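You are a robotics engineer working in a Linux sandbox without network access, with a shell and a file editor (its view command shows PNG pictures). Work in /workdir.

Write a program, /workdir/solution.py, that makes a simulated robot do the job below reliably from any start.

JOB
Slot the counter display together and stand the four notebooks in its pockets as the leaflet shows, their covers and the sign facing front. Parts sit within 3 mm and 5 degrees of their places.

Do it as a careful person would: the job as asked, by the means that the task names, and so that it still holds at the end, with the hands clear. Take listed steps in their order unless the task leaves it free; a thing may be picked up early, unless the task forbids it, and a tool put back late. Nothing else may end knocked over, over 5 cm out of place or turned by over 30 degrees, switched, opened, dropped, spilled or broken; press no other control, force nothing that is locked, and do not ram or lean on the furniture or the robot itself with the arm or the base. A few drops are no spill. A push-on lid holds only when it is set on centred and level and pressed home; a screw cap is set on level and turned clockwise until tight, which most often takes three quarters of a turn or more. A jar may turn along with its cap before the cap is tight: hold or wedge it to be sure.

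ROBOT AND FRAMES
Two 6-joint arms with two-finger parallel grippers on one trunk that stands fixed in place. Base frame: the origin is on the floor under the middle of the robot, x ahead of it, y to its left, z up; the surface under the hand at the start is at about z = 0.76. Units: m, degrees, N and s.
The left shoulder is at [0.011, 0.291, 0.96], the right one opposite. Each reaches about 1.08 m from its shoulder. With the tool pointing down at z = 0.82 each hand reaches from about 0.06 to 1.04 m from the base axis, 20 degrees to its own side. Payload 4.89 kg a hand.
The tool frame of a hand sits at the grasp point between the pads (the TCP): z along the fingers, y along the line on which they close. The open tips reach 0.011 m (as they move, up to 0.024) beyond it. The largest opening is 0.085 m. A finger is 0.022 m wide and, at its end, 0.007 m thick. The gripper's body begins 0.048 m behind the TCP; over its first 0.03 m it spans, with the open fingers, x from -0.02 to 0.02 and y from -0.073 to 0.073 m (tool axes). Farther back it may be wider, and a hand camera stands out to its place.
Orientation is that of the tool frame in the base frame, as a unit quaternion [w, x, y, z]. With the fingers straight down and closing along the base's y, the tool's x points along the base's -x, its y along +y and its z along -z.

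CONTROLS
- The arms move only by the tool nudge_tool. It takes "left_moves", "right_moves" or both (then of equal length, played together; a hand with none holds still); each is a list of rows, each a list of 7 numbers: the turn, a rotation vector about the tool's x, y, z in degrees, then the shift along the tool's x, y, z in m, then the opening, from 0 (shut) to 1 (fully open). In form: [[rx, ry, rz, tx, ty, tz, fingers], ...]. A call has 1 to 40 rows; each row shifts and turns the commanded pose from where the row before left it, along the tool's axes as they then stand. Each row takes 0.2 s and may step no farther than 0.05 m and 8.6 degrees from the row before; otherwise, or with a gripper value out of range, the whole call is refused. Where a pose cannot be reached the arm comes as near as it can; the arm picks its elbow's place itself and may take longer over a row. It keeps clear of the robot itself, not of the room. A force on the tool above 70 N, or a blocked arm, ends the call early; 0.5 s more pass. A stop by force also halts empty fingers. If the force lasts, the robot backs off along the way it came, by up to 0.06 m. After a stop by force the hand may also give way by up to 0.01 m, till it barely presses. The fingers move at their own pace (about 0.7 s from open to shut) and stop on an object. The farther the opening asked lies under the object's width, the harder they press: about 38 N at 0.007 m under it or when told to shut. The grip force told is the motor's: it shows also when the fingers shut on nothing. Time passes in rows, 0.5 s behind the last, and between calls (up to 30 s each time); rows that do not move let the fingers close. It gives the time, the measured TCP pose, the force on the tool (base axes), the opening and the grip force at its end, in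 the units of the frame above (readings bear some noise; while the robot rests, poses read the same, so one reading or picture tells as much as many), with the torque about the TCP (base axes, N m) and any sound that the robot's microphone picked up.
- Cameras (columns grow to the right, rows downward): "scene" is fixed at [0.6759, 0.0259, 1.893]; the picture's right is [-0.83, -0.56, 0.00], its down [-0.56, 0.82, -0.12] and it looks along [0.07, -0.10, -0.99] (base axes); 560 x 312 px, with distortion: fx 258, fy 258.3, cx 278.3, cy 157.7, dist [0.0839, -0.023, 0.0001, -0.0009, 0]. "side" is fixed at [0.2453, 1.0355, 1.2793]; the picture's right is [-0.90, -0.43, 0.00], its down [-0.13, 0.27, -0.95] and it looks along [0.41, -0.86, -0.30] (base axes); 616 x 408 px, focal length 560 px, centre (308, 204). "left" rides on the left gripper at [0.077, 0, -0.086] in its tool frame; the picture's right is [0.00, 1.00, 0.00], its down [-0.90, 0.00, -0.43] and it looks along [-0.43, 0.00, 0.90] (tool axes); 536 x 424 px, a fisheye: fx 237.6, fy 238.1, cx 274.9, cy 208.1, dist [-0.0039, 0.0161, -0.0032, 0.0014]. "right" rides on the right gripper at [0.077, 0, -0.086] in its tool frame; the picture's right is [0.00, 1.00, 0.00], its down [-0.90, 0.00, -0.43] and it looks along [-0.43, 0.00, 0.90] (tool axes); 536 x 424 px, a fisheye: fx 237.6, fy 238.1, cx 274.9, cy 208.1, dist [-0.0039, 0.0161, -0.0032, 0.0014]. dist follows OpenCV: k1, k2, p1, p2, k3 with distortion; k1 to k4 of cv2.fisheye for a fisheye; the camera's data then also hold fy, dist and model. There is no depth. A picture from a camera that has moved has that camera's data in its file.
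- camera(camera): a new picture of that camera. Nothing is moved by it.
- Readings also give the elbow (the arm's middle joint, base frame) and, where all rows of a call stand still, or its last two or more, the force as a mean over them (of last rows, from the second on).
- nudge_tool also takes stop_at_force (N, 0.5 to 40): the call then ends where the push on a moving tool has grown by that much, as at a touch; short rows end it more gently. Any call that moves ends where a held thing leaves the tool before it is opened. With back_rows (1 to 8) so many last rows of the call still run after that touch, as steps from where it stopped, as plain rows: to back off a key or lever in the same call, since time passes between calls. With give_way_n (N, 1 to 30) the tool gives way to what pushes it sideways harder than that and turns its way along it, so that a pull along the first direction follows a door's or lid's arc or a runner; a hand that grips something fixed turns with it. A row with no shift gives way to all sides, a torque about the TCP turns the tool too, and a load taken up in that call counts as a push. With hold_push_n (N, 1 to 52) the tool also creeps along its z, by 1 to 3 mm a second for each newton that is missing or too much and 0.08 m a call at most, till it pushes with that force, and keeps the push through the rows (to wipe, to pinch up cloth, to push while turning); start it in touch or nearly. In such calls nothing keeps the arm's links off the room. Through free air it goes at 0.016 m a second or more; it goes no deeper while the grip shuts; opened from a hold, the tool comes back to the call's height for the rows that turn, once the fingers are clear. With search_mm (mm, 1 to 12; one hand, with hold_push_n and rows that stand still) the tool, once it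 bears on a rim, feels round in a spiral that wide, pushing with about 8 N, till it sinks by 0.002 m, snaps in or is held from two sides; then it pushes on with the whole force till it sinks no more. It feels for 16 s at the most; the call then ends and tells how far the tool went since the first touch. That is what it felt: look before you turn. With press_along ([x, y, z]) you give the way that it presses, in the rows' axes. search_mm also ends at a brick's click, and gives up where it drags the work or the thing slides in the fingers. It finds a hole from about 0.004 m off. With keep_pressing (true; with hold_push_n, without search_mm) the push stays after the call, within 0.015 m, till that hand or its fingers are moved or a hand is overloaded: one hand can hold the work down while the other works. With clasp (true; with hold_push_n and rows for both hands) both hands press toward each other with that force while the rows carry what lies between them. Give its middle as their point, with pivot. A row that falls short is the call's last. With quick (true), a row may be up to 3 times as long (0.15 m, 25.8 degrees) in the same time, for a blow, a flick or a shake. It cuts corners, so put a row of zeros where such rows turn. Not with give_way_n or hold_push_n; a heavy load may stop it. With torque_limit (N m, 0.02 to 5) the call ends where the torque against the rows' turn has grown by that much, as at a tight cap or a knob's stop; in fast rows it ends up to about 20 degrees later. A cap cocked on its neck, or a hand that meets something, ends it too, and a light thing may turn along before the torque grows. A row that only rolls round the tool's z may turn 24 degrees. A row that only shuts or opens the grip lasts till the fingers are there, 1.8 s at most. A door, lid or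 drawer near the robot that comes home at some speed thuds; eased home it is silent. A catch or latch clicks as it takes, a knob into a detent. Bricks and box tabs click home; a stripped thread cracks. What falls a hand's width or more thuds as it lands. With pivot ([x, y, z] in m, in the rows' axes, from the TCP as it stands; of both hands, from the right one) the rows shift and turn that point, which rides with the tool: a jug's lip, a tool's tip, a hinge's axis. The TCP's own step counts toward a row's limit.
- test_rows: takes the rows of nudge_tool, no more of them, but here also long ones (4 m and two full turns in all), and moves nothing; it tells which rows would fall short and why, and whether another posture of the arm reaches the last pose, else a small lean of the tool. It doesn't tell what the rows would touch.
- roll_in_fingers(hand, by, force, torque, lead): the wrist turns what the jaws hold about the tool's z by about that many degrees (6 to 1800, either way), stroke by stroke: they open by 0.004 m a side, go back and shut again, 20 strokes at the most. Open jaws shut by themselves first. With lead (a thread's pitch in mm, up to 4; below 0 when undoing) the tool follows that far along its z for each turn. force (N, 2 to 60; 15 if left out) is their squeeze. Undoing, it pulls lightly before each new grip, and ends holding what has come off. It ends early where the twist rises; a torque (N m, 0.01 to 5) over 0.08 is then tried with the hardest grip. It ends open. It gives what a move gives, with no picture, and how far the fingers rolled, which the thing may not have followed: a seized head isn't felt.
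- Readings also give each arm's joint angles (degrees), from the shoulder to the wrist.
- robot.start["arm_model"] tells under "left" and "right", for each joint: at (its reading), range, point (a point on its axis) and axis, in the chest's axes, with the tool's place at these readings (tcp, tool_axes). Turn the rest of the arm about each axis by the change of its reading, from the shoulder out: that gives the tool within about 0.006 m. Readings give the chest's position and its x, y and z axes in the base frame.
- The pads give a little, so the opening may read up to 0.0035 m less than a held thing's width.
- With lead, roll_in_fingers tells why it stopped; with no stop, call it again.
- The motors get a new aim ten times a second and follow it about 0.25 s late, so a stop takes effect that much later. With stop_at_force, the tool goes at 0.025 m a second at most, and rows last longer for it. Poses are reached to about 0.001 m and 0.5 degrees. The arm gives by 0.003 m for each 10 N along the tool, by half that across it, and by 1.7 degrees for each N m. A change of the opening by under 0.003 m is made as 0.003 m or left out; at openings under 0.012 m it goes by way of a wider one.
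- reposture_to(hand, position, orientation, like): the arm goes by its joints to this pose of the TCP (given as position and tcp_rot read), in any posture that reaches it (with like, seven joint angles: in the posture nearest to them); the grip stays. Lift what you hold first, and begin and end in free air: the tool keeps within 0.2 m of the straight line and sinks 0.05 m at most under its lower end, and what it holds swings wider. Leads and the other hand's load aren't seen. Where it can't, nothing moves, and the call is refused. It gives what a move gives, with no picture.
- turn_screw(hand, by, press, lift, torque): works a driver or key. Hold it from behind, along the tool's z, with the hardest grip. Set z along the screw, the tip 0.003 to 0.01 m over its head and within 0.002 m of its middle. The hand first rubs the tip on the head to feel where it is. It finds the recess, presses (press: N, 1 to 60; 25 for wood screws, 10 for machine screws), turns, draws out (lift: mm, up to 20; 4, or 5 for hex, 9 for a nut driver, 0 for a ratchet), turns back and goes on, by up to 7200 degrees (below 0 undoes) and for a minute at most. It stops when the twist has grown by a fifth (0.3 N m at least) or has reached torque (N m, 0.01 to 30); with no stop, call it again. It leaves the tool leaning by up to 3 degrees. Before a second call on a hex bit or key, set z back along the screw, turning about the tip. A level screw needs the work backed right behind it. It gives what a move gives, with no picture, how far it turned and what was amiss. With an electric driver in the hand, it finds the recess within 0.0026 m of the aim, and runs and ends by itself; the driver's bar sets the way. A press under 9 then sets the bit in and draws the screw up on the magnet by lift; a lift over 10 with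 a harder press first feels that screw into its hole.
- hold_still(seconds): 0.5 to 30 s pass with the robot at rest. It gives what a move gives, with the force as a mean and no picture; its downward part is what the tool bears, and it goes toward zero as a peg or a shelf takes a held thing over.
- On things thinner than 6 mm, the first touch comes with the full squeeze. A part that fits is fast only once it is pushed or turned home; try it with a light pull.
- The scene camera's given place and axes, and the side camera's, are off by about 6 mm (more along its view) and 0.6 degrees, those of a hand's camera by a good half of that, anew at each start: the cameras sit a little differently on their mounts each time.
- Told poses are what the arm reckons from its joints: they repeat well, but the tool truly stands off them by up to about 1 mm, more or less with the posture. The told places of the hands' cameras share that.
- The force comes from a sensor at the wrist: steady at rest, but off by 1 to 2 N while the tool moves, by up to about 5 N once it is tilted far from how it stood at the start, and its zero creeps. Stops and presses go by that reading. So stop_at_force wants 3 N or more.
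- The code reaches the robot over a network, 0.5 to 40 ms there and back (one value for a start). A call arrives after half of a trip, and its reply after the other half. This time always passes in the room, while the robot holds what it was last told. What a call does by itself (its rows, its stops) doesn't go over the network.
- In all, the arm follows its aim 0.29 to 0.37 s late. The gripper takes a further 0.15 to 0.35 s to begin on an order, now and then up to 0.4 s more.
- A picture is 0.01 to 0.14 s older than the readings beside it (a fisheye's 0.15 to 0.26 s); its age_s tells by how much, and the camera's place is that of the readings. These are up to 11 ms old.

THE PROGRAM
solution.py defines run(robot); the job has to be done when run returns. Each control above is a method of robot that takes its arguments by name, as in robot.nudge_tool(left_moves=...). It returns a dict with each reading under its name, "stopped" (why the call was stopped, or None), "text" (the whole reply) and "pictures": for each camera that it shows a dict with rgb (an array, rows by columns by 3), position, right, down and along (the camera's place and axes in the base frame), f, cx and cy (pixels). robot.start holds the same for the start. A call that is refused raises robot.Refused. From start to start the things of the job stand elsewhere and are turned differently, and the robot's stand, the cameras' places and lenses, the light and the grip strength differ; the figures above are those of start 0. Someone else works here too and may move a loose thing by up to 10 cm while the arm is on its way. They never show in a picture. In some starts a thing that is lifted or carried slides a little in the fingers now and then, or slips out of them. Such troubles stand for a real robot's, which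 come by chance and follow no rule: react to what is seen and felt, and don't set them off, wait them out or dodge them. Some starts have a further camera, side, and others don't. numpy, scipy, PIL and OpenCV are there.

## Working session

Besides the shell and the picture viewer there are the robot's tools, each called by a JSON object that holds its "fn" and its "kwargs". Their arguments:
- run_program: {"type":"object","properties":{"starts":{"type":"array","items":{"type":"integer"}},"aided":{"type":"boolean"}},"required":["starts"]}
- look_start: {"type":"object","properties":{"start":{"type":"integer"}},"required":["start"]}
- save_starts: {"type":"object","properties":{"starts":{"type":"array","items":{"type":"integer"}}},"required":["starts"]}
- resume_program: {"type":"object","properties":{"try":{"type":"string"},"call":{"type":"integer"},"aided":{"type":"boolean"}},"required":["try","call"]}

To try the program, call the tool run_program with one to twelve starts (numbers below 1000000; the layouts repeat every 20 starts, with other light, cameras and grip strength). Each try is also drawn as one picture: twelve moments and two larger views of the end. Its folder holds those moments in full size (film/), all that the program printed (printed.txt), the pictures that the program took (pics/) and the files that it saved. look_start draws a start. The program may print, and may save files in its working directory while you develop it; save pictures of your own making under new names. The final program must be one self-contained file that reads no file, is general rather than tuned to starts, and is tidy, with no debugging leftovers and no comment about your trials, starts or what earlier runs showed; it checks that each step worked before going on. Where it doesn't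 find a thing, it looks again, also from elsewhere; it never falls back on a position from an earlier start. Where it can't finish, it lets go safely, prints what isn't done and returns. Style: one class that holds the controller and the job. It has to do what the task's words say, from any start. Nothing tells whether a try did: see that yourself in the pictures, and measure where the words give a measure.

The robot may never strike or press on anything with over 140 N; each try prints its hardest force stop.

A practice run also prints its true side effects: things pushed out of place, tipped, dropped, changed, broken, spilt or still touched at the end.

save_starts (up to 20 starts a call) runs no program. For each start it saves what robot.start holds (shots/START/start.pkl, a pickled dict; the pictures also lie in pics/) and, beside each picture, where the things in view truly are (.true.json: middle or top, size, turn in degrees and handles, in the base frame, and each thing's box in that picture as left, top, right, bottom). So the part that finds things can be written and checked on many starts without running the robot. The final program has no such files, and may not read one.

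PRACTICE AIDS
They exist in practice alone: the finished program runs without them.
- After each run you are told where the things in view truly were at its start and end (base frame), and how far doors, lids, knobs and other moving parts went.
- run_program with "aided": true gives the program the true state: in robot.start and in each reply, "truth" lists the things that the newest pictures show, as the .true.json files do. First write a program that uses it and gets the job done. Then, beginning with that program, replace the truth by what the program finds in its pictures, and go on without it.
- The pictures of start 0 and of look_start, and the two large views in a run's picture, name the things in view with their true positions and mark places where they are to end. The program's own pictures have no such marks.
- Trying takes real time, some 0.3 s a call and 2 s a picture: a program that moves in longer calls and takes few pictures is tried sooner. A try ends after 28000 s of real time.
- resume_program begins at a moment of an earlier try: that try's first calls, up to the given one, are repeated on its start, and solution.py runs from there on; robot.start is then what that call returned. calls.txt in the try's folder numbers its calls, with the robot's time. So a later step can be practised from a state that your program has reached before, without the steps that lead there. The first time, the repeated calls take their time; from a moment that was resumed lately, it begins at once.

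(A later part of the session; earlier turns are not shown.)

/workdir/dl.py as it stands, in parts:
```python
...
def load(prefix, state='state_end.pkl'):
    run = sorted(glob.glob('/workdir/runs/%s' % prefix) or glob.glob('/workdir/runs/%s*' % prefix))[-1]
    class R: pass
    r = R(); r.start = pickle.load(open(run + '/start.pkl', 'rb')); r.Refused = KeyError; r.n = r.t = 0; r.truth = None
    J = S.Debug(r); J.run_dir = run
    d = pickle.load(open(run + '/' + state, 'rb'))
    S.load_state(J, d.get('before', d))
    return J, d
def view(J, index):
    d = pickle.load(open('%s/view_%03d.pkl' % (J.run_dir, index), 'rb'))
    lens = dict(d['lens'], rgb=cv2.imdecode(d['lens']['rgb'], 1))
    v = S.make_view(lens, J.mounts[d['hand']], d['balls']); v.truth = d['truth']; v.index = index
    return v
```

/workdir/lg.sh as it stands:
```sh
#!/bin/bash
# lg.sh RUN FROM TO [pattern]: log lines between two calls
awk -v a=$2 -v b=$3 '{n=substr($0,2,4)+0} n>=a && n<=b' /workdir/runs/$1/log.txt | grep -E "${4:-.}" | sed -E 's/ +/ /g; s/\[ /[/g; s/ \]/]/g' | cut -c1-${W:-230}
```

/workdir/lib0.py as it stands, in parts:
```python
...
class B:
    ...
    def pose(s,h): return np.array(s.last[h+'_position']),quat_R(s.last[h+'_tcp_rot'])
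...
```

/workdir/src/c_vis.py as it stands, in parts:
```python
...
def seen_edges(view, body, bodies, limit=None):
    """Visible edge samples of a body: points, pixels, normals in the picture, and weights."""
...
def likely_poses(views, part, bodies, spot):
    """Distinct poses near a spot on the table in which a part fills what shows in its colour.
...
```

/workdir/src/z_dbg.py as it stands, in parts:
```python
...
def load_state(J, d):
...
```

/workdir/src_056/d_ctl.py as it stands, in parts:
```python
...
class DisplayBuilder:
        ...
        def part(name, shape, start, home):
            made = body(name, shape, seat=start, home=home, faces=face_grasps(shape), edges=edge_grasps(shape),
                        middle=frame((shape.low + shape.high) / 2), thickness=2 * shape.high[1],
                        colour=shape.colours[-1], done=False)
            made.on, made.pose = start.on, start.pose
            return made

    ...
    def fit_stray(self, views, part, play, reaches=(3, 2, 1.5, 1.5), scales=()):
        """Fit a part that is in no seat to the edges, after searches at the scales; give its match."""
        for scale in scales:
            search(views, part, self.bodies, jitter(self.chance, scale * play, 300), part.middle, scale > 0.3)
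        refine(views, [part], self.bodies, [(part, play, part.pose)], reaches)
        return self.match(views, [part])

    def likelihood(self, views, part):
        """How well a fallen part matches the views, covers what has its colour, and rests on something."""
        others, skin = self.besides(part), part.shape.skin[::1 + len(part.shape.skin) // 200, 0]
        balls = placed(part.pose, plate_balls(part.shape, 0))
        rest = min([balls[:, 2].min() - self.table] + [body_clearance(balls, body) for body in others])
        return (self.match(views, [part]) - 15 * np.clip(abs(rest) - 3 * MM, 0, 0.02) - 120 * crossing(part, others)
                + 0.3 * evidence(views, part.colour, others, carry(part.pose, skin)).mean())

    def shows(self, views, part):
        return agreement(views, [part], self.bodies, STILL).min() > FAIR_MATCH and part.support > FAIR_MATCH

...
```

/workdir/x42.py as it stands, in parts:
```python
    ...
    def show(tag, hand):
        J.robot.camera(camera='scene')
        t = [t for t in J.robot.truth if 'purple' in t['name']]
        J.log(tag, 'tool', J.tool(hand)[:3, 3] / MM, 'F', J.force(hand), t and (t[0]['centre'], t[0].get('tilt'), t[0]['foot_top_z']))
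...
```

```bash
cd /workdir && cat src/c_vis.py
```

```text
# ---------------------------------------------------------------- pictures

def project(lens, points):
    """Pixels of points given in the axes of a fisheye camera."""
    radius = np.hypot(points[..., 0], points[..., 1]) + 1e-12
    angle = np.arctan2(radius, points[..., 2])
    square, k = angle * angle, lens["dist"]
    scale = angle * (1 + square * (k[0] + square * (k[1] + square * (k[2] + square * k[3])))) / radius
    return np.stack([lens["f"] * points[..., 0] * scale + lens["cx"],
                     lens["fy"] * points[..., 1] * scale + lens["cy"]], -1)


def in_picture(lens, pixels):
    rows, columns = lens["rgb"].shape[:2]
    x, y = pixels[..., 0], pixels[..., 1]
    return ((x > 4) & (x < columns - 5) & (y > 4) & (y < rows - 5)
            & (np.hypot(x - lens["cx"], y - lens["cy"]) < 1.07 * lens["f"]))


def hidden(eye, points, bodies, balls):
    """Which points the bodies or the balls hide from the eye."""
    covered = np.zeros(len(points), bool)
    for body in bodies:
        local = inverse(body.pose)
        start = carry(local, eye)
        rays = carry(local, points) - start
        rays[np.abs(rays) < 1e-9] = 1e-9
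        for block in body.shape.solids:
            near, far = (block.low + CELL - start) / rays, (block.high - CELL - start) / rays
            enter = np.maximum(np.minimum(near, far).max(1), 0)
            leave = np.minimum(np.maximum(near, far).min(1), 1)
            hit = np.nonzero(enter < leave)[0]
            if block.field is not None and len(hit):
                along = enter[hit, None] + (leave - enter)[hit, None] * np.linspace(0, 1, 24)
                depth = outline_distance(block, start[0] + along * rays[hit, :1],
                                         start[2] + along * rays[hit, 2:])
                hit = hit[(depth < -1.5 * CELL).any(1)]
            covered[hit] = True
    centres, radii = balls[:, :3] - eye, balls[:, 3]
    square = np.sum(centres ** 2, 1) - radii ** 2
    centres, square = centres[square > 0], square[square > 0]
    free = np.nonzero(~covered)[0]
    lengths = np.linalg.norm(points[free] - eye, axis=1)
    along = unit(points[free] - eye) @ centres.T
    covered[free] = ((along > np.sqrt(square)) & (along < lengths[:, None])).any(1)
    return covered


# Hue (degrees) and saturation ranges after white balance.
TINTS = {"wood": (33, 15, 0.26, 0.68), "orange": (30, 14, 0.68, 1.1), "blue": (229, 20, 0.24, 1.1),
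         "green": (126, 30, 0.24, 1.1), "purple": (317, 18, 0.32, 1.1), "red": (355, 14, 0.45, 1.1),
         "white": (0, 200, -0.1, 0.23)}
BINS = 8
GAMMA = 1.3


def warmth(balanced, pale):
    """How clearly each pixel is warmer than the pale pixels far around it, from 0 to 1."""
    red, green, blue = cv2.split(cv2.GaussianBlur(balanced, (0, 0), 1.3))
    level = np.clip(128 + 1000 * (red - blue) / (green + 0.01), 0, 255)
    neutral = 255 * (np.indices(pale[::8, ::8].shape).sum(0) % 2)
    usual = cv2.medianBlur(np.where(pale[::8, ::8], level[::8, ::8], neutral).astype(np.uint8), 27)
    return np.clip((level - cv2.resize(np.clip(usual, 90, 145), level.shape[::-1]) - 13) / 20, 0, 1)


def tint_maps(rgb):
    """How well each pixel matches each of the kit's colours."""
    smooth = cv2.GaussianBlur(rgb.astype(np.float32), (0, 0), 0.6)
    _, saturation, value = cv2.split(cv2.cvtColor(smooth, cv2.COLOR_RGB2HSV))
    pale = (saturation < 0.25) & (value < 248)
    pale &= value >= 0.7 * np.percentile(value[pale], 95)
    white = np.median(smooth[pale], 0)
    hue, saturation, value = cv2.split(cv2.cvtColor(smooth / white, cv2.COLOR_RGB2HSV))
    maps = {}
    for name, (centre, width, least, most) in TINTS.items():
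        off = np.abs((hue - centre + 180) % 360 - 180)
        floor = 0.35 if least < 0 else 0.12
        terms = ((width - off) / 6, (saturation - least) / 0.08, (most - saturation) / 0.08,
                 (value - floor) / 0.1)
        maps[name] = np.prod([np.clip(0.5 + term, 0, 1) for term in terms], 0)
    maps["cream"] = maps["white"] * warmth(smooth / white, maps["white"] > 0.8)
    maps["any"] = np.full_like(value, 0.5)
    return maps


def ridge_maps(rgb):
    """Edge strength from 0 to 1 for each direction: sharp, and widened for coarse searches."""
    smooth = cv2.GaussianBlur(rgb.astype(np.float32), (0, 0), 0.7)
    gx, gy = (cv2.Sobel(smooth, cv2.CV_32F, *order) / 8 for order in ((1, 0), (0, 1)))
    total = np.sqrt(np.sum(gx * gx + gy * gy, 2)) + 1e-6
    sharp = []
    for angle in np.arange(BINS) * np.pi / BINS:
        across = np.linalg.norm(gx * np.float32(np.cos(angle)) + gy * np.float32(np.sin(angle)), axis=2)
        sharp.append(total ** 2 / (total ** 2 + 60) * (across / total) ** 6)
    wide = [cv2.GaussianBlur(cv2.dilate(layer, np.ones((3, 3))), (0, 0), 1.5) for layer in sharp]
    return np.stack(sharp), np.stack(wide)


def camera_pose(picture):
    u, _, v = np.linalg.svd(np.array([picture[key] for key in ("right", "down", "along")]).T)
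    return frame(picture["position"], u @ v)


def make_view(picture, mount, balls):
    tints = tint_maps(picture["rgb"])
    stacks = [np.stack(list(tints.values())), *ridge_maps(picture["rgb"])]
    colours, *ridges = ((255 * stack + 0.5).astype(np.uint8) for stack in stacks)
    return Record(lens=picture, told=camera_pose(picture), mount=mount, slack=np.eye(4), balls=balls,
                  image=picture["rgb"].astype(np.float32), names=list(tints), tints=colours, ridges=ridges)


def eye_of(view):
    return view.told @ view.mount.pose @ view.slack


def family(body, bodies):
    return [body] + [other for other in bodies if other.on is body]


def relocate(body, pose, bodies):
    """Put a body, with all that stands on it, at a pose."""
    change = pose @ inverse(body.pose)
    for member in family(body, bodies):
        member.pose = change @ member.pose


def seen_edges(view, body, bodies, limit=None):
    """Visible edge samples of a body: points, pixels, normals in the picture, and weights."""
    edges = body.shape.edges
    edges = edges[::1 + len(edges) // limit] if limit else edges
    eye = eye_of(view)
    points = carry(body.pose, edges[:, 0])
    way, first, second = (edges[:, i] @ body.pose[:3, :3].T for i in (1, 2, 3))
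    toward = unit(eye[:3, 3] - points)
    facing = np.stack([np.sum(first * toward, 1), np.sum(second * toward, 1)])
    outline = facing.min(0) < 0
    pixels = project(view.lens, carry(inverse(eye), points))
    along = project(view.lens, carry(inverse(eye), points + MM * way)) - pixels
    length = np.linalg.norm(along, axis=1)
    distinct = facing[1] > -0.3 if body.shape.two_tone else outline | (facing.min(0) > 0.35)
    keep = (facing.max(0) > 0) & distinct & (length > 0.2) & in_picture(view.lens, pixels)
    keep[keep] = ~hidden(eye[:3, 3], points[keep], bodies, view.balls)
    normals = unit(along)[:, ::-1] * (1, -1)
    weights = np.where(outline | body.shape.two_tone, 1.0, 0.5) * np.minimum(length, 1.5)
    return points[keep], pixels[keep], normals[keep], weights[keep]


def vagueness(view, body, bodies):
    """How uncertain a view would leave the place of a plate's foot within its plane (mm a pixel)."""
    points, pixels, normals, weights = seen_edges(view, body, bodies)
    steps = np.diag(spread(1, 1))[[0, 2, 4]]
    changes = inverse(eye_of(view)) @ body.pose @ to_pose(steps) @ inverse(body.pose)
    slopes = np.sum((project(view.lens, carry(changes, points)) - pixels) * normals, 2)
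    return np.sqrt(np.trace(inverse((slopes * weights) @ slopes.T + 0.1 * np.eye(3))))


def seen_skin(view, body, bodies, limit):
    """Visible samples of a body's faces, with their colours and how squarely they show."""
    eye = eye_of(view)
    points = carry(body.pose, body.shape.skin[:, 0])
    normals = body.shape.skin[:, 1] @ body.pose[:3, :3].T
    facing = np.sum(normals * unit(eye[:3, 3] - points), 1)
    keep = np.nonzero((facing > 0.05) & ((points[:, 2] > TABLE + 3 * MM) | (normals[:, 2] > 0.7)))[0]
    stride = max(1.0, len(keep) / limit)
    keep = np.random.default_rng(0).permutation(keep)[:limit]
    keep = keep[~hidden(eye[:3, 3], points[keep], bodies, view.balls)]
    keep = keep[in_picture(view.lens, project(view.lens, carry(inverse(eye), points[keep])))]
    return points[keep], body.shape.colours[keep], facing[keep] * stride


def look_up(view, maps, layers, points, changes):
    """Values of the maps, from 0 to 1, at points, for each change of their pose."""
    pixels = project(view.lens, carry(inverse(eye_of(view)) @ changes, points))
    column = np.clip(pixels[..., 0] + 0.5, 0, maps.shape[2] - 1).astype(int)
    row = np.clip(pixels[..., 1] + 0.5, 0, maps.shape[1] - 1).astype(int)
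    return maps[layers, row, column] / 255


def agreement(views, members, bodies, changes, coarse=False):
    """How well colours and edges match, from 0 to 1, if the members are moved by each change."""
    sums = np.zeros((2, len(changes)))
    totals = np.full((2, 1), 1e-6)
    limit = (500 if coarse else 1600) // len(members)
    for view in views:
        for body in members:
            points, colours, weights = seen_skin(view, body, bodies, limit // 2)
            layers = np.array([view.names.index(colour) for colour in colours], int)
            sums[0] += look_up(view, view.tints, layers, points, changes) @ weights
            totals[0] += weights.sum()
            points, _, normals, weights = seen_edges(view, body, bodies, limit)
            weights = weights * (1 + len(body.shape.edges) // limit)
            layers = np.round(np.arctan2(normals[:, 1], normals[:, 0]) / np.pi * BINS).astype(int)
            sums[1] += look_up(view, view.ridges[coarse], layers % BINS, points, changes) @ weights
            totals[1] += weights.sum()
    return sums / (totals + 10)


def search(views, body, bodies, steps, pivot=np.eye(4), coarse=False):
    """Move a body by the best of the steps (about a pivot in its frame); give the score."""
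    centre = body.pose @ pivot
    changes = centre @ to_pose(steps) @ inverse(centre)
    scores = agreement(views, family(body, bodies), bodies, changes, coarse).mean(0)
    relocate(body, changes[scores.argmax()] @ body.pose, bodies)
    return scores.max()


def match_edges(view, body, bodies, reach):
    """Edge samples of a body with the places where the picture shows them."""
    points, pixels, normals, weights = seen_edges(view, body, bodies)
    if not len(points):
        return points, pixels, normals, weights, 0.0
    offsets = around(reach + 1, 0.25)
    lines = pixels[:, None] + offsets[:, None] * normals[:, None]
    profile = 0
    for aside in (-1, 0, 1):
        where = (lines + aside * normals[:, None, ::-1] * (1, -1)).astype(np.float32)
        profile = profile + cv2.remap(view.image, where[..., 0], where[..., 1], cv2.INTER_CUBIC) / 3
    profile = 255 * (np.maximum(profile, 0) / 255) ** GAMMA
    slope = np.linalg.norm(profile[:, 4:] - profile[:, :-4], axis=2)
    offsets = offsets[2:-2]
    peaks = (slope[:, 1:-1] >= slope[:, :-2]) & (slope[:, 1:-1] > slope[:, 2:])
    merit = peaks * np.sqrt(slope[:, 1:-1]) * np.exp(-(offsets[1:-1] / reach) ** 2)
    best, rows = merit.argmax(1) + 1, np.arange(len(points))
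    before, peak, after = (slope[rows, best + k] for k in (-1, 0, 1))
    found = offsets[best] + 0.125 * (before - after) / np.minimum(before - 2 * peak + after, -1e-6)
    strength = (merit.max(1) > 0) * peak ** 2 / (peak ** 2 + 100)
    return points, pixels + found[:, None] * normals, normals, weights * strength, weights.sum()


def refine(views, measured, bodies, free, reaches=(3, 2, 1.5, 1.5)):
    """Fit poses to the edges of the measured bodies.

    free lists (thing, spread, expected pose): a thing is a body (its pose is relative to what
    it stands on), a view (its camera's slack) or a camera mount. Each measured body is given
    its support, the share of its visible edges that the pictures bear out."""
    column = {id(thing): 6 * i for i, (thing, _, _) in enumerate(free)}
    size = 6 * len(free)

    def rigid(gradient, points, pose):
        local, gradient = carry(inverse(pose), points), gradient @ pose[:3, :3]
        return np.hstack([gradient, np.cross(local, gradient)])

    def present(thing):
        if hasattr(thing, "slack"):
            return thing.slack
        return thing.pose if thing.on is None else inverse(thing.on.pose) @ thing.pose

    for reach in reaches:
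        matches = []
        for view in views:
            for body in measured:
                points, *rest = match_edges(view, body, bodies, reach)
                matches.append((view, body, carry(inverse(body.pose), points), *rest))
        for _ in range(3):
            normal, pull = np.zeros((size, size)), np.zeros(size)
            tally = {id(body): np.zeros(2) for body in measured}
            for view, body, local, found, normals, weights, total in matches:
                eye, points = eye_of(view), carry(body.pose, local)
                probes = carry(inverse(eye), points + 1e-5 * np.eye(4, 3, -1)[:, None])
                misses = np.sum((project(view.lens, probes) - found) * normals, 2)
                miss, gradient = misses[0], (misses[1:] - misses[0]).T / 1e-5
                jacobian = np.zeros((len(points), size))
                for thing, sign in ((body, 1), (body.on, 1), (view, -1), (view.mount, -1)):
                    if id(thing) in column:
                        at = column[id(thing)]
                        jacobian[:, at:at + 6] = sign * rigid(gradient, points,
                                                              thing.pose if sign > 0 else eye)
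                trust = weights / (1 + (miss / (0.3 * reach)) ** 2)
                normal += jacobian.T @ (jacobian * trust[:, None])
                pull -= jacobian.T @ (miss * trust)
                tally[id(body)] += weights @ (np.abs(miss) < 0.8), total
            for thing, sigma, expected in free:
                at = slice(column[id(thing)], column[id(thing)] + 6)
                normal[at, at] += np.diag(1 / sigma ** 2)
                pull[at] -= to_step(inverse(expected) @ present(thing)) / sigma ** 2
            for (thing, _, _), step in zip(free, np.linalg.solve(normal, pull).reshape(-1, 6)):
                if hasattr(thing, "slack"):
                    thing.slack = thing.slack @ to_pose(step)
                else:
                    relocate(thing, thing.pose @ to_pose(step), bodies)
    for body in measured:
        body.support = tally[id(body)][0] / (tally[id(body)][1] + 10)


FLAT_PLAY = spread((5, 1e-3, 5), (1e-3, 5, 1e-3))
FREE_PLAY = spread((5, 3, 5), (3, 5, 3))


def slides(aside, down, step, angle, angle_step):
    """Steps (mm, degrees) by which a held plate may have slid and turned in its plane."""
    return lattice(around(aside, step) * MM, [0], np.arange(-down, aside + 1, step) * MM,
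                   [0], around(angle, angle_step) * DEG, [0])


def leans(angle):
    """Steps by which a standing plate may lean out of its plane."""
    return lattice([0], [0], [0], around(angle, 0.3) * DEG, [0], [0])


SLIDES = ([], [slides(8, 40, 2, 6, 2), slides(3, 3, 1, 2, 0.5)],
          [slides(16, 40, 4, 28, 2), slides(4, 4, 1, 2, 0.5)],
          [slides(12, 36, 6, 120, 3), slides(6, 6, 1.5, 3, 0.5)])


def jitter(chance, play, count):
    """Random steps, each along some of the six freedoms."""
    return chance.normal(0, play, (count, 6)) * (chance.random((count, 6)) < 0.6)


def evidence(views, colour, bodies, points):
    """How the views speak for (up to 1) or against a stray thing of a colour at each point.

    The colour tells little where a known body that has it as well lies behind the point."""
    alike = [Record(pose=body.pose, shape=Record(solids=[block])) for body in bodies
             for block in body.shape.solids if block.colour in (colour, "cream")]
    total, count = np.zeros(len(points)), np.zeros(len(points))
    for view in views:
        eye = eye_of(view)
        layer = view.names.index("cream" if colour == "white" else colour)
        tint = look_up(view, view.tints, layer, points, STILL)[0]
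        seen = in_picture(view.lens, project(view.lens, carry(inverse(eye), points)))
        seen[seen] = ~hidden(eye[:3, 3], points[seen], bodies, view.balls)
        tinted = seen & (tint > 0.2)
        backed = np.zeros(len(points))
        for aside in np.r_[np.eye(2), -np.eye(2)] @ eye[:3, :2].T * 3 * MM:
            backed[tinted] += hidden(eye[:3, 3], 4 * (points[tinted] + aside) - 3 * eye[:3, 3], alike, NOWHERE)
        total += seen * (np.where(backed > 0, 0.15, 1) * tint - (1 - tint))
        count += seen
    inside = np.min([body_clearance(np.insert(points, 3, 0, 1)[:, None], body) for body in bodies], 0) < -MM
    return np.where(inside, -1, total / np.maximum(count, 2.5))


def likely_poses(views, part, bodies, spot):
    """Distinct poses near a spot on the table in which a part fills what shows in its colour.

    Gives the pose and its play, for poses flat on the table and for others."""
    step, size = 7 * MM, np.array([87, 87, 42])
    corner = spot + (-0.3, -0.3, part.thickness / 2 - step)
    cells = lattice(*map(np.arange, size))
    inner = np.all((cells > 0) & (cells < size - 1), 1)
    points = corner + step * cells
    volume = np.full(len(cells), -1.0)
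    for some in np.array_split(np.nonzero(inner)[0], 40):
        volume[some] = evidence(views, part.colour, bodies, points[some])
    chance = np.random.default_rng(0)
    middle = part.middle[:3, 3]
    plate = chance.permutation(part.shape.skin[part.shape.skin[:, 1, 1] > 0.5, 0])[:120] * (1, 0, 1) - middle

    def rate(poses):
        index = np.clip(np.rint((carry(poses, plate) - corner) / step), 0, size - 1).astype(int)
        return volume.reshape(size)[tuple(np.moveaxis(index, -1, 0))].mean(1)

    for play, number, count in ((FLAT_PLAY, 2000, 4), (FREE_PLAY, 6000, 8)):
        flat = play is FLAT_PLAY
        odds = (np.maximum(volume, 0) ** 2 + 1e-12) * ((cells[:, 2] == 1) | (not flat))
        yaws, spins, slopes, faces = chance.uniform(-1, 1, (4, number))
        slopes = np.where(faces > 0, 1, -1) * (np.pi / 2 if flat else np.arcsin(np.abs(slopes) ** 0.5))
        turns = Rotation.from_euler("ZXY", np.c_[np.pi * yaws, slopes, np.pi * spins]).as_rotvec()
        poses = to_pose(np.c_[points[chance.choice(len(points), number, p=odds / odds.sum())], turns])
        scores = rate(poses)
        for scale in np.geomspace(6, 0.5, 80):
            trials = poses @ to_pose(jitter(chance, scale * play, len(poses)))
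            ratings = rate(trials)
            poses = np.where((ratings > scores)[:, None, None], trials, poses)
            best = np.argsort(-np.maximum(ratings, scores))[:int(0.97 * len(poses))]
            poses, scores = poses[best], np.maximum(ratings, scores)[best]
        while len(poses) and count:
            yield poses[0] @ frame(-middle), play
            distinct = np.linalg.norm(carry(poses, plate) - carry(poses[0], plate), axis=2).max(1) > 0.025
            poses, scores, count = poses[distinct], scores[distinct], count - 1


def outlined_poses(views, part, spot):
    """Distinct poses, flat on the table near a spot, in which the views show a part's outline."""
    step, size, border = 2 * MM, 300, 85
    line = step * (np.arange(size + 2 * border) - size / 2 - border)
    plane = spot + lattice(line, line, [part.thickness]).reshape(len(line), len(line), 3)
    pixels = [project(view.lens, carry(inverse(eye_of(view)), plane)).astype(np.float32) for view in views]
    ridges = np.median([ridge_maps(cv2.remap(view.image, where, None, cv2.INTER_LINEAR))[1]
                        for view, where in zip(views, pixels)], 0)
    ridges -= [cv2.blur(layer, (21, 21)) for layer in ridges]
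    outline, scores = part.shape.edges[part.shape.edges[:, 3, 1] > 0.5][::2], []
    poses = [turn("z", yaw) @ turn("x", 90) @ inverse(part.middle) for yaw in range(0, 360, 3)]
    for pose in poses:
        cells = np.rint(carry(pose, outline[:, 0]) / step).astype(int) + border
        ways = outline[:, 1] @ pose[:3, :3].T
        layers = np.round(np.arctan2(-ways[:, 1], ways[:, 0]) / np.pi * BINS).astype(int) % BINS
        scores.append(sum(ridges[layer, x:x + size, y:y + size] for layer, (x, y, _) in zip(layers, cells)))
    scores = np.array(scores)
    for _ in range(3):
        index, x, y = np.unravel_index(scores.argmax(), scores.shape)
        yield frame(plane[x + border, y + border] - part.thickness / 2 * UP) @ poses[index], FLAT_PLAY
        scores[:, max(0, x - 12):x + 12, max(0, y - 12):y + 12] = 0


def print_match(views, part, bodies):
    """How much more than a plain face the printed patches of a part differ from its colour."""
    total = 0.0
    for view in views:
        eye = eye_of(view)
        for patch in part.shape.prints:
            points = carry(part.pose, patch)
            facing = np.sign(patch[0, 1]) * unit(eye[:3, 3] - points) @ part.pose[:3, 1]
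            seen = (facing > 0.2) & in_picture(view.lens, project(view.lens, carry(inverse(eye), points)))
            seen &= ~hidden(eye[:3, 3], points, bodies, view.balls)
            tint = look_up(view, view.tints, view.names.index(part.colour), points, STILL)[0]
            total += np.mean(seen * facing * (0.85 - tint))
    return total / len(views)
```

```bash
cd /workdir && cat dl.py t_hunt2.py; ./lg.sh 057_start140 95 215; ls runs/057_start140 | head -80
```

```text
import sys, pickle, glob, numpy as np, cv2, importlib.util
spec = importlib.util.spec_from_file_location('sol', '/workdir/solution.py'); S = importlib.util.module_from_spec(spec); spec.loader.exec_module(S)
def load(prefix, state='state_end.pkl'):
    run = sorted(glob.glob('/workdir/runs/%s' % prefix) or glob.glob('/workdir/runs/%s*' % prefix))[-1]
    class R: pass
    r = R(); r.start = pickle.load(open(run + '/start.pkl', 'rb')); r.Refused = KeyError; r.n = r.t = 0; r.truth = None
    J = S.Debug(r); J.run_dir = run
    d = pickle.load(open(run + '/' + state, 'rb'))
    S.load_state(J, d.get('before', d))
    return J, d
def view(J, index):
    d = pickle.load(open('%s/view_%03d.pkl' % (J.run_dir, index), 'rb'))
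    lens = dict(d['lens'], rgb=cv2.imdecode(d['lens']['rgb'], 1))
    v = S.make_view(lens, J.mounts[d['hand']], d['balls']); v.truth = d['truth']; v.index = index
    return v
from dl import *
import os,time
exec(open('devlib.py').read().split('def mosaic')[1].join(['def mosaic','']))
ims=[]
for a in sys.argv[1:]:
    run,c=a.split(':')
    J,d=load(run,'case_%03d_trace.pkl'%int(c)); part=[p for p in J.parts if p.name==d['body']][0]
    J.bodies=[b for b in J.bodies if b is not part]
    V=[view(J,i) for i in d['views']]; J.robot.truth=sum([v.truth or [] for v in V],[])
    for v in V[:4]: ims.append((v.tints[v.names.index('cream' if part.colour=='white' else part.colour)][...,None]*v.lens['rgb'][...,::-1]*0.7+0.3*v.lens['rgb'][...,::-1]).astype(np.uint8))
    C=S.likely_poses(V,part,J.bodies,np.r_[d['spot'][:2],J.table]); J.bodies.append(part)
    middle=S.frame((part.shape.low+part.shape.high)/2); chance=np.random.default_rng(0)
    for r,part.pose in C:
        s='%.2f %s n %s x %s'%(r,J.versus(part),part.pose[:3,1],part.pose[:3,0])
        for scale in (1, 0.7, 0.5, 0.3):
            steps = chance.normal(0, scale * S.spread(4, 4), (300, 6)) * (chance.random((300, 6)) < 0.6)
            S.search(V, part, J.bodies, steps, middle, coarse=scale > 0.3)
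        print(s,'->','%.2f'%J.fit_stray(V,part),'%.2f'%part.support,J.versus(part))
    print()
cv2.imwrite('v/show.png',mosaic(ims,4))
[96 242s] === MOVE right cheek to base right x 6 z -15 lean 0 flip 0 cost 0.07
[99 248s] locate cheek rack True agree [0.86 0.66] sup [0.66 0.78] moved [-0.82 -0.07 -0.62] [-0.02 -0.02 0.19] vs truth [-1.99 -0.13 -1.76] yaw -0.1 tilt 0 case 22
[102 256s] locate cheek rack True agree [0.85 0.72] sup [0.63 0.81] moved [-0.08 0.35 0.91] [0.07 0. -0.27] vs truth [-1.97 0.22 -0.85] yaw -0.4 tilt 0 case 23
[105 262s] grip right x 6 z -15 lean 0 flip 0 gap 4.1 force 27.4 final True
[106 265s] send right 18 {} err [0.05 0.17 16.62] [0.11 0.1 -0.] F [0. 0.1 -0.2] gap 0.0 stopped in row 12 (right hand): the held thing left the tool; the commanded pose is now the measured one []
[106 265s] !!! FAIL RuntimeError('the right cheek left the fingers')
[106 265s] === MOVE right cheek to base right x 6 z -15 lean 0 flip 0 cost 0.07
[118 296s] locate base True agree [0.88 0.67] sup [0.86 0.71 0.76] moved [-0.17 -0.44 0.85] [-0.12 0.06 -0.16] vs truth [0.54 -0.03 -0.36] yaw -0.1 tilt 0 case 24
[118 296s] locate notebook rack True agree [0.82 0.66] sup [0.64 0.75 0.79 0.8 0.85] moved [-0.76 -0. 1.4] [0.05 0.14 -0.03] vs truth [-0.57 -0.48 0.49] yaw 0.5 tilt 0 case 25
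[118 296s] locate cheek rack True agree [0.91 0.69] sup [0.71] moved [0.72 -0.85 0.11] [-0.11 -0.02 0.04] vs truth [-1.52 -0.78 -0.74] yaw -0.4 tilt 0 case 26
[118 296s] !!! hunt right cheek False at [819.79 -335.17 861.82] normal [0.28 0.96 -0.01] up [0. 0.01 1.] sup 0.14 vs truth [113.79 -32.17 70.82] yaw -0.4 tilt 143 case 27
[129 347s] send left 29 {} err [1.06 -2.15 1.96] [0.07 0.21 0.05] F [-0.1 1.2 0.] gap 85.1 []
[135 357s] locate notebook rack True agree [0.86 0.64] sup [0.7 0.73 0.77 0.78 0.8] moved [0.28 -0.28 0.22] [0.05 -0.16 -0.03] vs truth [-0.9 -0.63 0.71] yaw 0.4 tilt 0 case 28
[135 357s] locate cheek rack True agree [0.91 0.66] sup [0.64] moved [1.15 0.03 -0.34] [0.03 -0.05 -0.22] vs truth [-0.42 -1.08 -1.08] yaw -0.6 tilt 0 case 29
[135 357s] !!! hunt right cheek False at [819.79 -335.17 861.82] normal [0.28 0.96 -0.01] up [0. 0.01 1.] sup 0.06 vs truth [113.79 -32.17 70.82] yaw -0.4 tilt 143 case 30
[154 424s] locate notebook rack True agree [0.72 0.61] sup [0.64 0.64 0.8 0.72 0.74] moved [0.06 0.8 -0.35] [0.03 0.15 0.04] vs truth [-0.16 -0.91 0.36] yaw 0.5 tilt 0 case 31
[154 424s] locate cheek rack True agree [0.92 0.6] sup [0.58] moved [-0.8 0.72 0.8] [0.08 0.03 0.23] vs truth [-0.98 -0.17 -0.28] yaw -0.4 tilt 0 case 32
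[154 424s] !!! hunt right cheek False at [819.79 -335.17 861.82] normal [0.28 0.96 -0.01] up [0. 0.01 1.] sup 0.04 vs truth [113.79 -32.17 70.82] yaw -0.4 tilt 143 case 33
[167 480s] locate base True agree [0.87 0.74] sup [0.87 0.79 0.76] moved [-0.04 -0.09 -0.51] [0.06 0.01 0.09] vs truth [0.51 -0.15 -0.86] yaw 0.0 tilt 0 case 34
[167 480s] locate cheek rack True agree [0.91 0.69] sup [0.71] moved [-0.32 -0.21 -0.35] [-0.12 0.01 -0.01] vs truth [-1.34 -0.26 -0.63] yaw -0.4 tilt 0 case 35
[167 480s] !!! hunt right cheek True at [706.26 -303.13 789.93] normal [0.27 0.96 -0.] up [-0.58 0.16 -0.8] sup 0.79 vs truth [0.26 -0.13 -1.07] yaw -0.0 tilt 143 case 36
[170 504s] take right faces F [0.5 0. 0.2] [0.3 0.1 0.2]
[174 525s] sight True right cheek [1.41 0.7 1.68] [-0.25 2.63 0.51] match 0.64 sup 0.74 vs truth [-1.6 1.13 -1.57] yaw -0.7 tilt 143 case 37
[177 532s] grip right x 0 z -92 lean -90 flip 0 gap 4.1 force 27.5 final False
[179 540s] draw_out True dF [0.2 -0.5 -1.2]
[179 540s] !!! hand_over from right
[184 555s] sight True right cheek [-0.04 -0.09 -1.02] [-0.02 -2.54 1.29] match 0.86 sup 0.83 vs truth [-0.49 0.01 0.29] yaw -3.2 tilt 27 case 38
[184 555s] take left faces F [0.6 1.2 -0.4] [-4.5 -2.4 1.9]
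[188 568s] sight True right cheek [1.19 0.03 -0.05] [-0.01 -0.62 -0.23] match 0.75 sup 0.68 vs truth [0.34 -0.69 0.78] yaw -3.5 tilt 27 case 39
[191 575s] grip left x 0 z -23 lean 45 flip 0 gap 4.1 force 27.2 final True
[202 607s] hold right cheek vs seat [-1.42 -1.18 59.84] [-0.21 1.3 -0.23] | in hand [-2.1 -0.27 0.06] [-0.04 1.23 0.] | holder [-0.77 0.46 1.] [0. 0.02 0.03] sup 0.73 0.77 case 40
[205 610s] hold right cheek vs seat [0.3 -0.5 19.55] [0.18 -0.1 -0.13] | in hand [0.6 0.08 -0.1] [-0.03 -0.2 0.05] | holder [0.1 0.09 0.06] [0.05 -0.04 0.03] sup 0.82 0.70 case 41
[206 613s] lower 4 vs seat [0.6 -0.4 15.95] [0.18 -0.1 -0.13] dF [0. -0.1 0.]
[207 632s] send left 2 {'hold_push_n': 10, 'search_mm': 2.5} err [13.45 1.03 9.39] [0.17 -0.57 -0.76] F [-3. -0.8 7.4] gap 4.1 []
[208 633s] lower 13 vs seat [-1.43 -0.11 -0.24] [-0.62 -0.72 0.28] dF [-0.2 0.4 2.9]
[210 639s] send left 15 {'stop_at_force': 4} err [3. 2.09 5.65] [-0.66 0.27 0.11] F [-0.9 3.3 -0.7] gap 11.8 []
[211 644s] way left right cheek z [0.56 0. -0.83] y [-0. 1. 0.] tip [13.27 -103. 99.24] room [30. 30. 30.]
[215 653s] send left 11 {'stop_at_force': 40} err [-3.89 -0.79 -5.82] [0.12 -0.3 0.13] F [-0.8 2.1 9.2] gap 0.0 []
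[215 653s] press [-0. 0. -9.] [-1.98] left -2.0 d [-0.03 -0.79] F [-0.8 2.1 9.2] 
calls.txt
case_001_find.pkl
case_002_find.pkl
case_003_find.pkl
case_004_find.pkl
case_005_calibrate.pkl
case_006_calibrate.pkl
case_007_locate.pkl
case_008_locate.pkl
case_009_locate.pkl
case_010_find.pkl
case_011_locate.pkl
case_012_locate.pkl
case_013_locate.pkl
case_014_hold.pkl
case_015_hold.pkl
case_016_find.pkl
case_017_locate.pkl
case_018_locate.pkl
case_019_locate.pkl
case_020_hold.pkl
case_021_hold.pkl
case_022_locate.pkl
case_023_locate.pkl
case_024_locate.pkl
case_025_locate.pkl
case_026_locate.pkl
case_027_trace.pkl
case_028_locate.pkl
case_029_locate.pkl
case_030_trace.pkl
case_031_locate.pkl
case_032_locate.pkl
case_033_trace.pkl
case_034_locate.pkl
case_035_locate.pkl
case_036_trace.pkl
case_037_sight.pkl
case_038_sight.pkl
case_039_sight.pkl
case_040_hold.pkl
case_041_hold.pkl
case_042_find.pkl
case_043_locate.pkl
case_044_locate.pkl
case_045_locate.pkl
case_046_hold.pkl
case_047_hold.pkl
case_048_locate.pkl
case_049_locate.pkl
case_050_hold.pkl
case_051_hold.pkl
case_052_locate.pkl
case_053_locate.pkl
case_054_hold.pkl
case_055_hold.pkl
case_056_locate.pkl
case_057_locate.pkl
case_058_hold.pkl
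case_059_hold.pkl
case_060_seated.pkl
case_061_locate.pkl
case_062_locate.pkl
case_063_find.pkl
case_064_locate.pkl
case_065_hold.pkl
case_066_hold.pkl
case_067_hold.pkl
case_068_seated.pkl
case_069_locate.pkl
case_070_locate.pkl
case_071_hold.pkl
case_072_hold.pkl
case_073_seated.pkl
case_074_locate.pkl
case_075_locate.pkl
case_076_hold.pkl
case_077_hold.pkl
case_078_seated.pkl
case_079_locate.pkl
```

```bash
cd /workdir && cat > t_h3.py <<'EOF'
from dl import *
import time
def mosaic(ims, n):
    while len(ims) % n: ims.append(ims[0]*0)
    return np.vstack([np.hstack(ims[i:i+n]) for i in range(0, len(ims), n)])
run='057_start140'
J,d=load(run,'case_036_trace.pkl'); S.load_state(J,d['after']); true=[p for p in J.parts if p.name==d['body']][0].pose.copy()
ims=[]
for c in (27,30,33,36):
    J,d=load(run,'case_%03d_trace.pkl'%c); part=[p for p in J.parts if p.name==d['body']][0]
    J.bodies=[b for b in J.bodies if b is not part]
    V=[view(J,i) for i in d['views']]
    before=part.pose
    C=list(S.likely_poses(V,part,J.bodies,d['spot']))
    part.pose=true; J.bodies.append(part)
    print(c,'true pose: match %.2f'%J.fit_stray(V,part,S.FREE_PLAY),'sup %.2f'%part.support,'lik %.2f'%J.likelihood(V,part), 'shows',J.shows(V,part))
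    for v in V:
        im=v.lens['rgb'][...,::-1].copy()
        _,px,_,_=S.seen_edges(v,part,J.bodies)
        for p in px: cv2.circle(im,tuple(np.round(p).astype(int)),0,(0,0,255),-1)
        ims.append(im)
    sk=part.shape.skin[:,0]
    print('   candidates',[ '%.0f'%(np.linalg.norm((p@part.middle-true@part.middle)[:3,3])*1000)+'/%.0f'%np.degrees(np.arccos(abs(p[:3,1]@true[:3,1]))) for p,_ in C])
cv2.imwrite('v/show.png',cv2.resize(mosaic(ims,4),None,fx=0.8,fy=0.8,interpolation=cv2.INTER_AREA))
EOF
python3 t_h3.py
```

```text
27 true pose: match 0.79 sup 0.72 lik 1.00 shows True
   candidates ['298/90', '290/90', '291/90', '285/90', '312/73', '304/71', '304/71', '306/80', '306/68', '309/86', '298/69', '307/69']
30 true pose: match 0.73 sup 0.68 lik 0.98 shows True
   candidates ['406/90', '402/90', '381/58', '391/66', '387/48', '380/55', '372/46', '381/58', '379/50', '395/52']
33 true pose: match 0.72 sup 0.66 lik 0.87 shows True
   candidates ['466/90', '448/90', '467/90', '452/90', '488/77', '485/76', '481/74', '475/72', '483/74', '471/71', '466/74', '467/71']
36 true pose: match 0.76 sup 0.79 lik 1.01 shows True
   candidates ['53/90', '54/90', '52/90', '52/90', '5/9', '6/13', '19/10', '15/13', '19/15', '5/8', '15/9', '15/14']
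```

View /workdir/v/show.png

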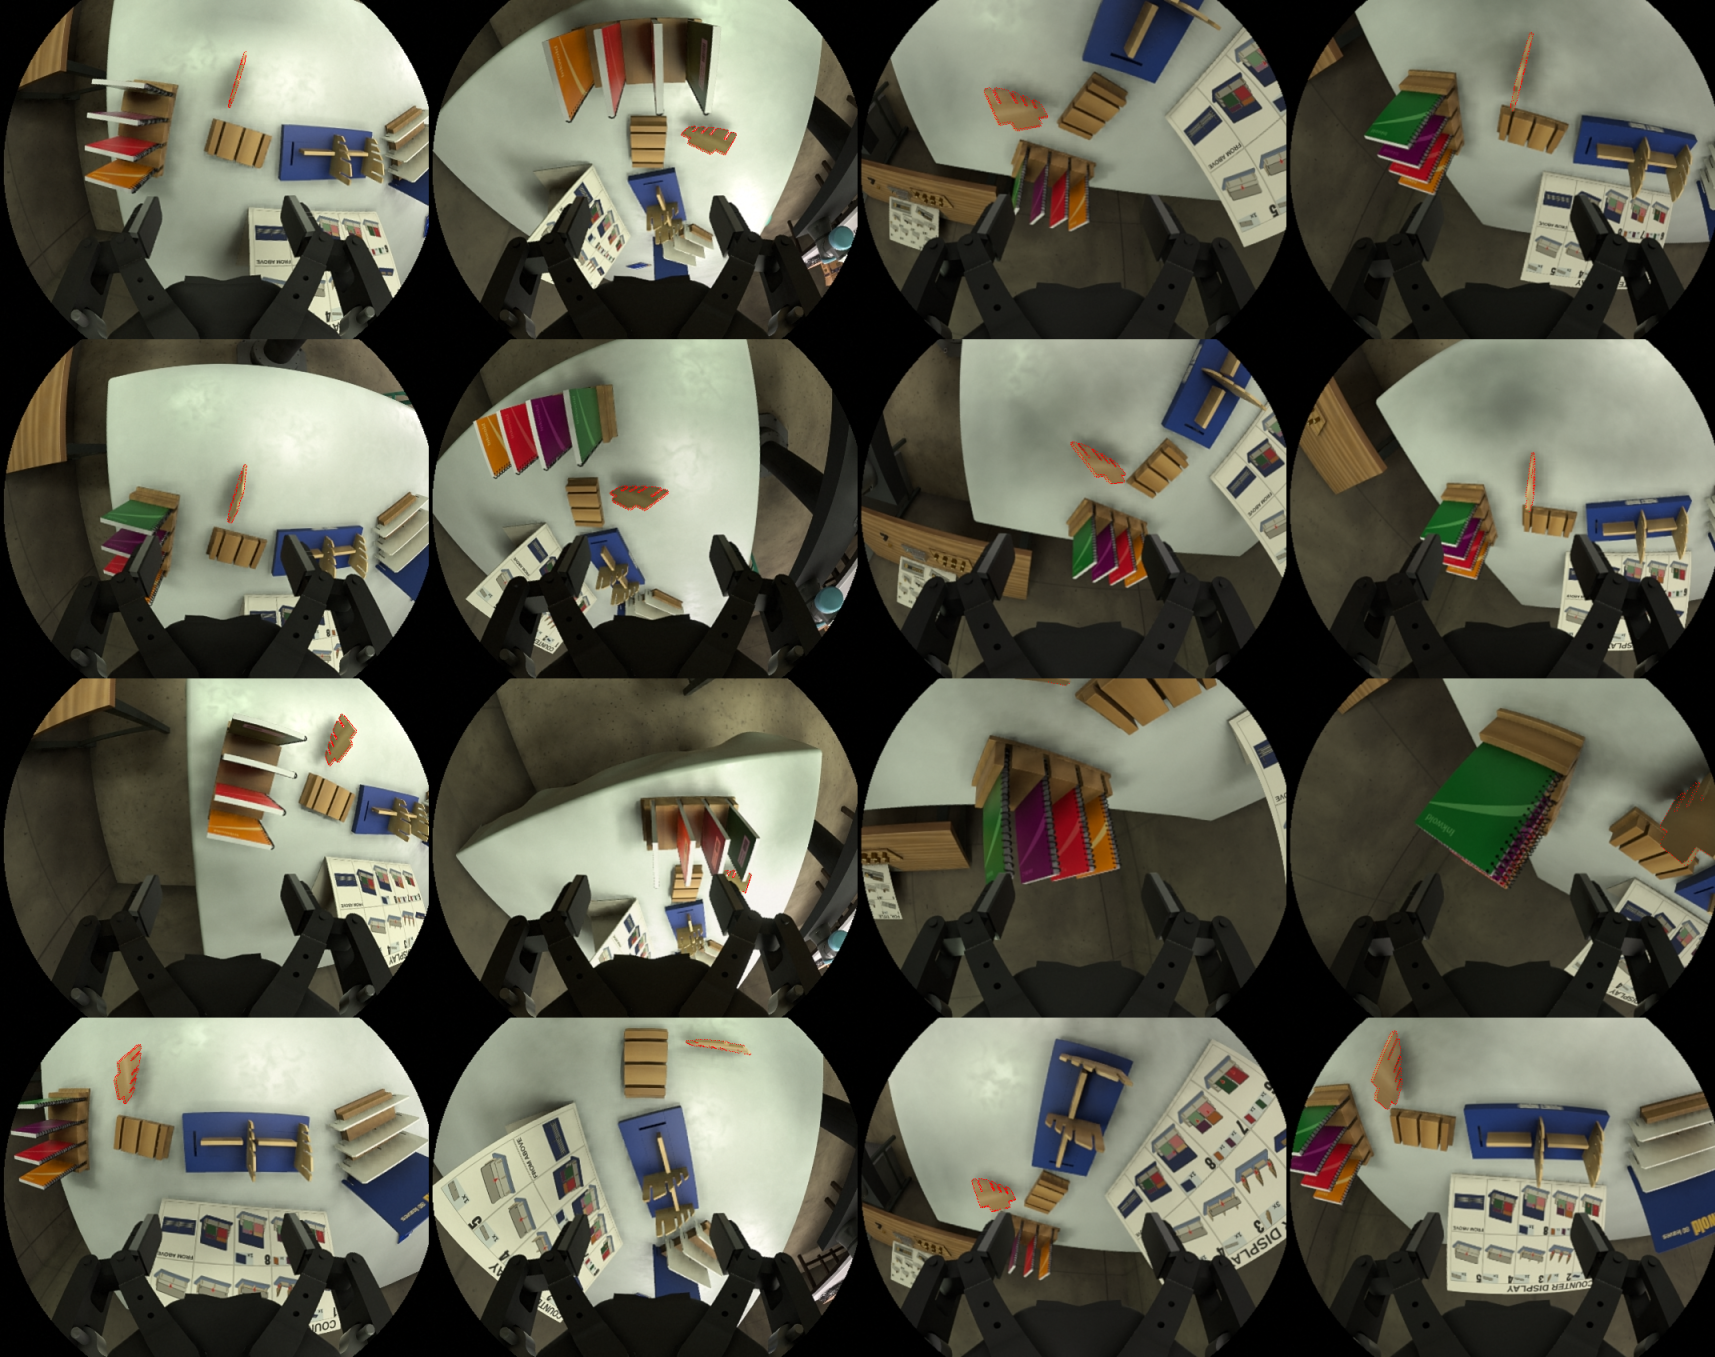

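```bash
cd /workdir && cat t_hall.py; ls runs/*/case_*_trace.pkl | wc -l; du -sh runs; df -h /workdir | tail -1; cat ed.py
```

```text
from dl import *
import time
cv2.setNumThreads(1)
F=sorted(glob.glob('runs/*/case_*_trace.pkl'))
k,n=int(sys.argv[1]),int(sys.argv[2])
if len(sys.argv)>3: F=[f for f in F if any(a in f for a in sys.argv[3:])]
for f in F[k::n]:
    run,c=f.split('/')[1:]
    J,d=load(run,c); part=[p for p in J.parts if p.name==d['body']][0]
    J.bodies=[b for b in J.bodies if b is not part]
    V=[view(J,i) for i in d['views']]; t=time.time()
    ok=S.DisplayBuilder.hunt(J,V,part,np.r_[d['spot'][:2],J.table]); t=time.time()-t
    J.robot.truth=sum([v.truth or [] for v in V],[])
    print(run,c[5:8],part.name,ok,S.agreement(V,[part],J.bodies,S.STILL)[:,0],'sup %.2f'%part.support,'lik %.2f'%J.likelihood(V,part),'cross %d'%(1e6*S.crossing(part,J.besides(part))),'n',part.pose[:3,1],J.versus(part),'%.0fs'%t,flush=True)
135
5.9G	runs
/dev/vda        252G  7.5G   74G  10% /
def sub(f,*pairs):
    s=open(f).read()
    for a,b in pairs:
        assert s.count(a)==1,(s.count(a),a)
        s=s.replace(a,b)
    open(f,'w').write(s)
def cut(f,start,end,new):
    s=open(f).read(); i=s.index(start); j=s.index(end,i) if end else len(s)
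    open(f,'w').write(s[:i]+new+s[j:])
A,B,C,D,E,Z=['/workdir/src/'+n for n in ('a_geo.py','b_robot.py','c_vis.py','d_ctl.py','e_job.py','z_dbg.py')]
```

```bash
cd /workdir && python3 - <<'EOF'
import cv2,glob,numpy as np,pickle,json
ims=[]
for s in range(20):
    f=sorted(glob.glob('shots/%d/pics/*scene.png'%s))
    if f: ims.append(cv2.resize(cv2.imread(f[0]),(420,234)))
print(len(ims))
while len(ims)%4: ims.append(ims[0]*0)
cv2.imwrite('v/show.png',np.vstack([np.hstack(ims[i:i+4]) for i in range(0,len(ims),4)]))
EOF
```

```text
20
```

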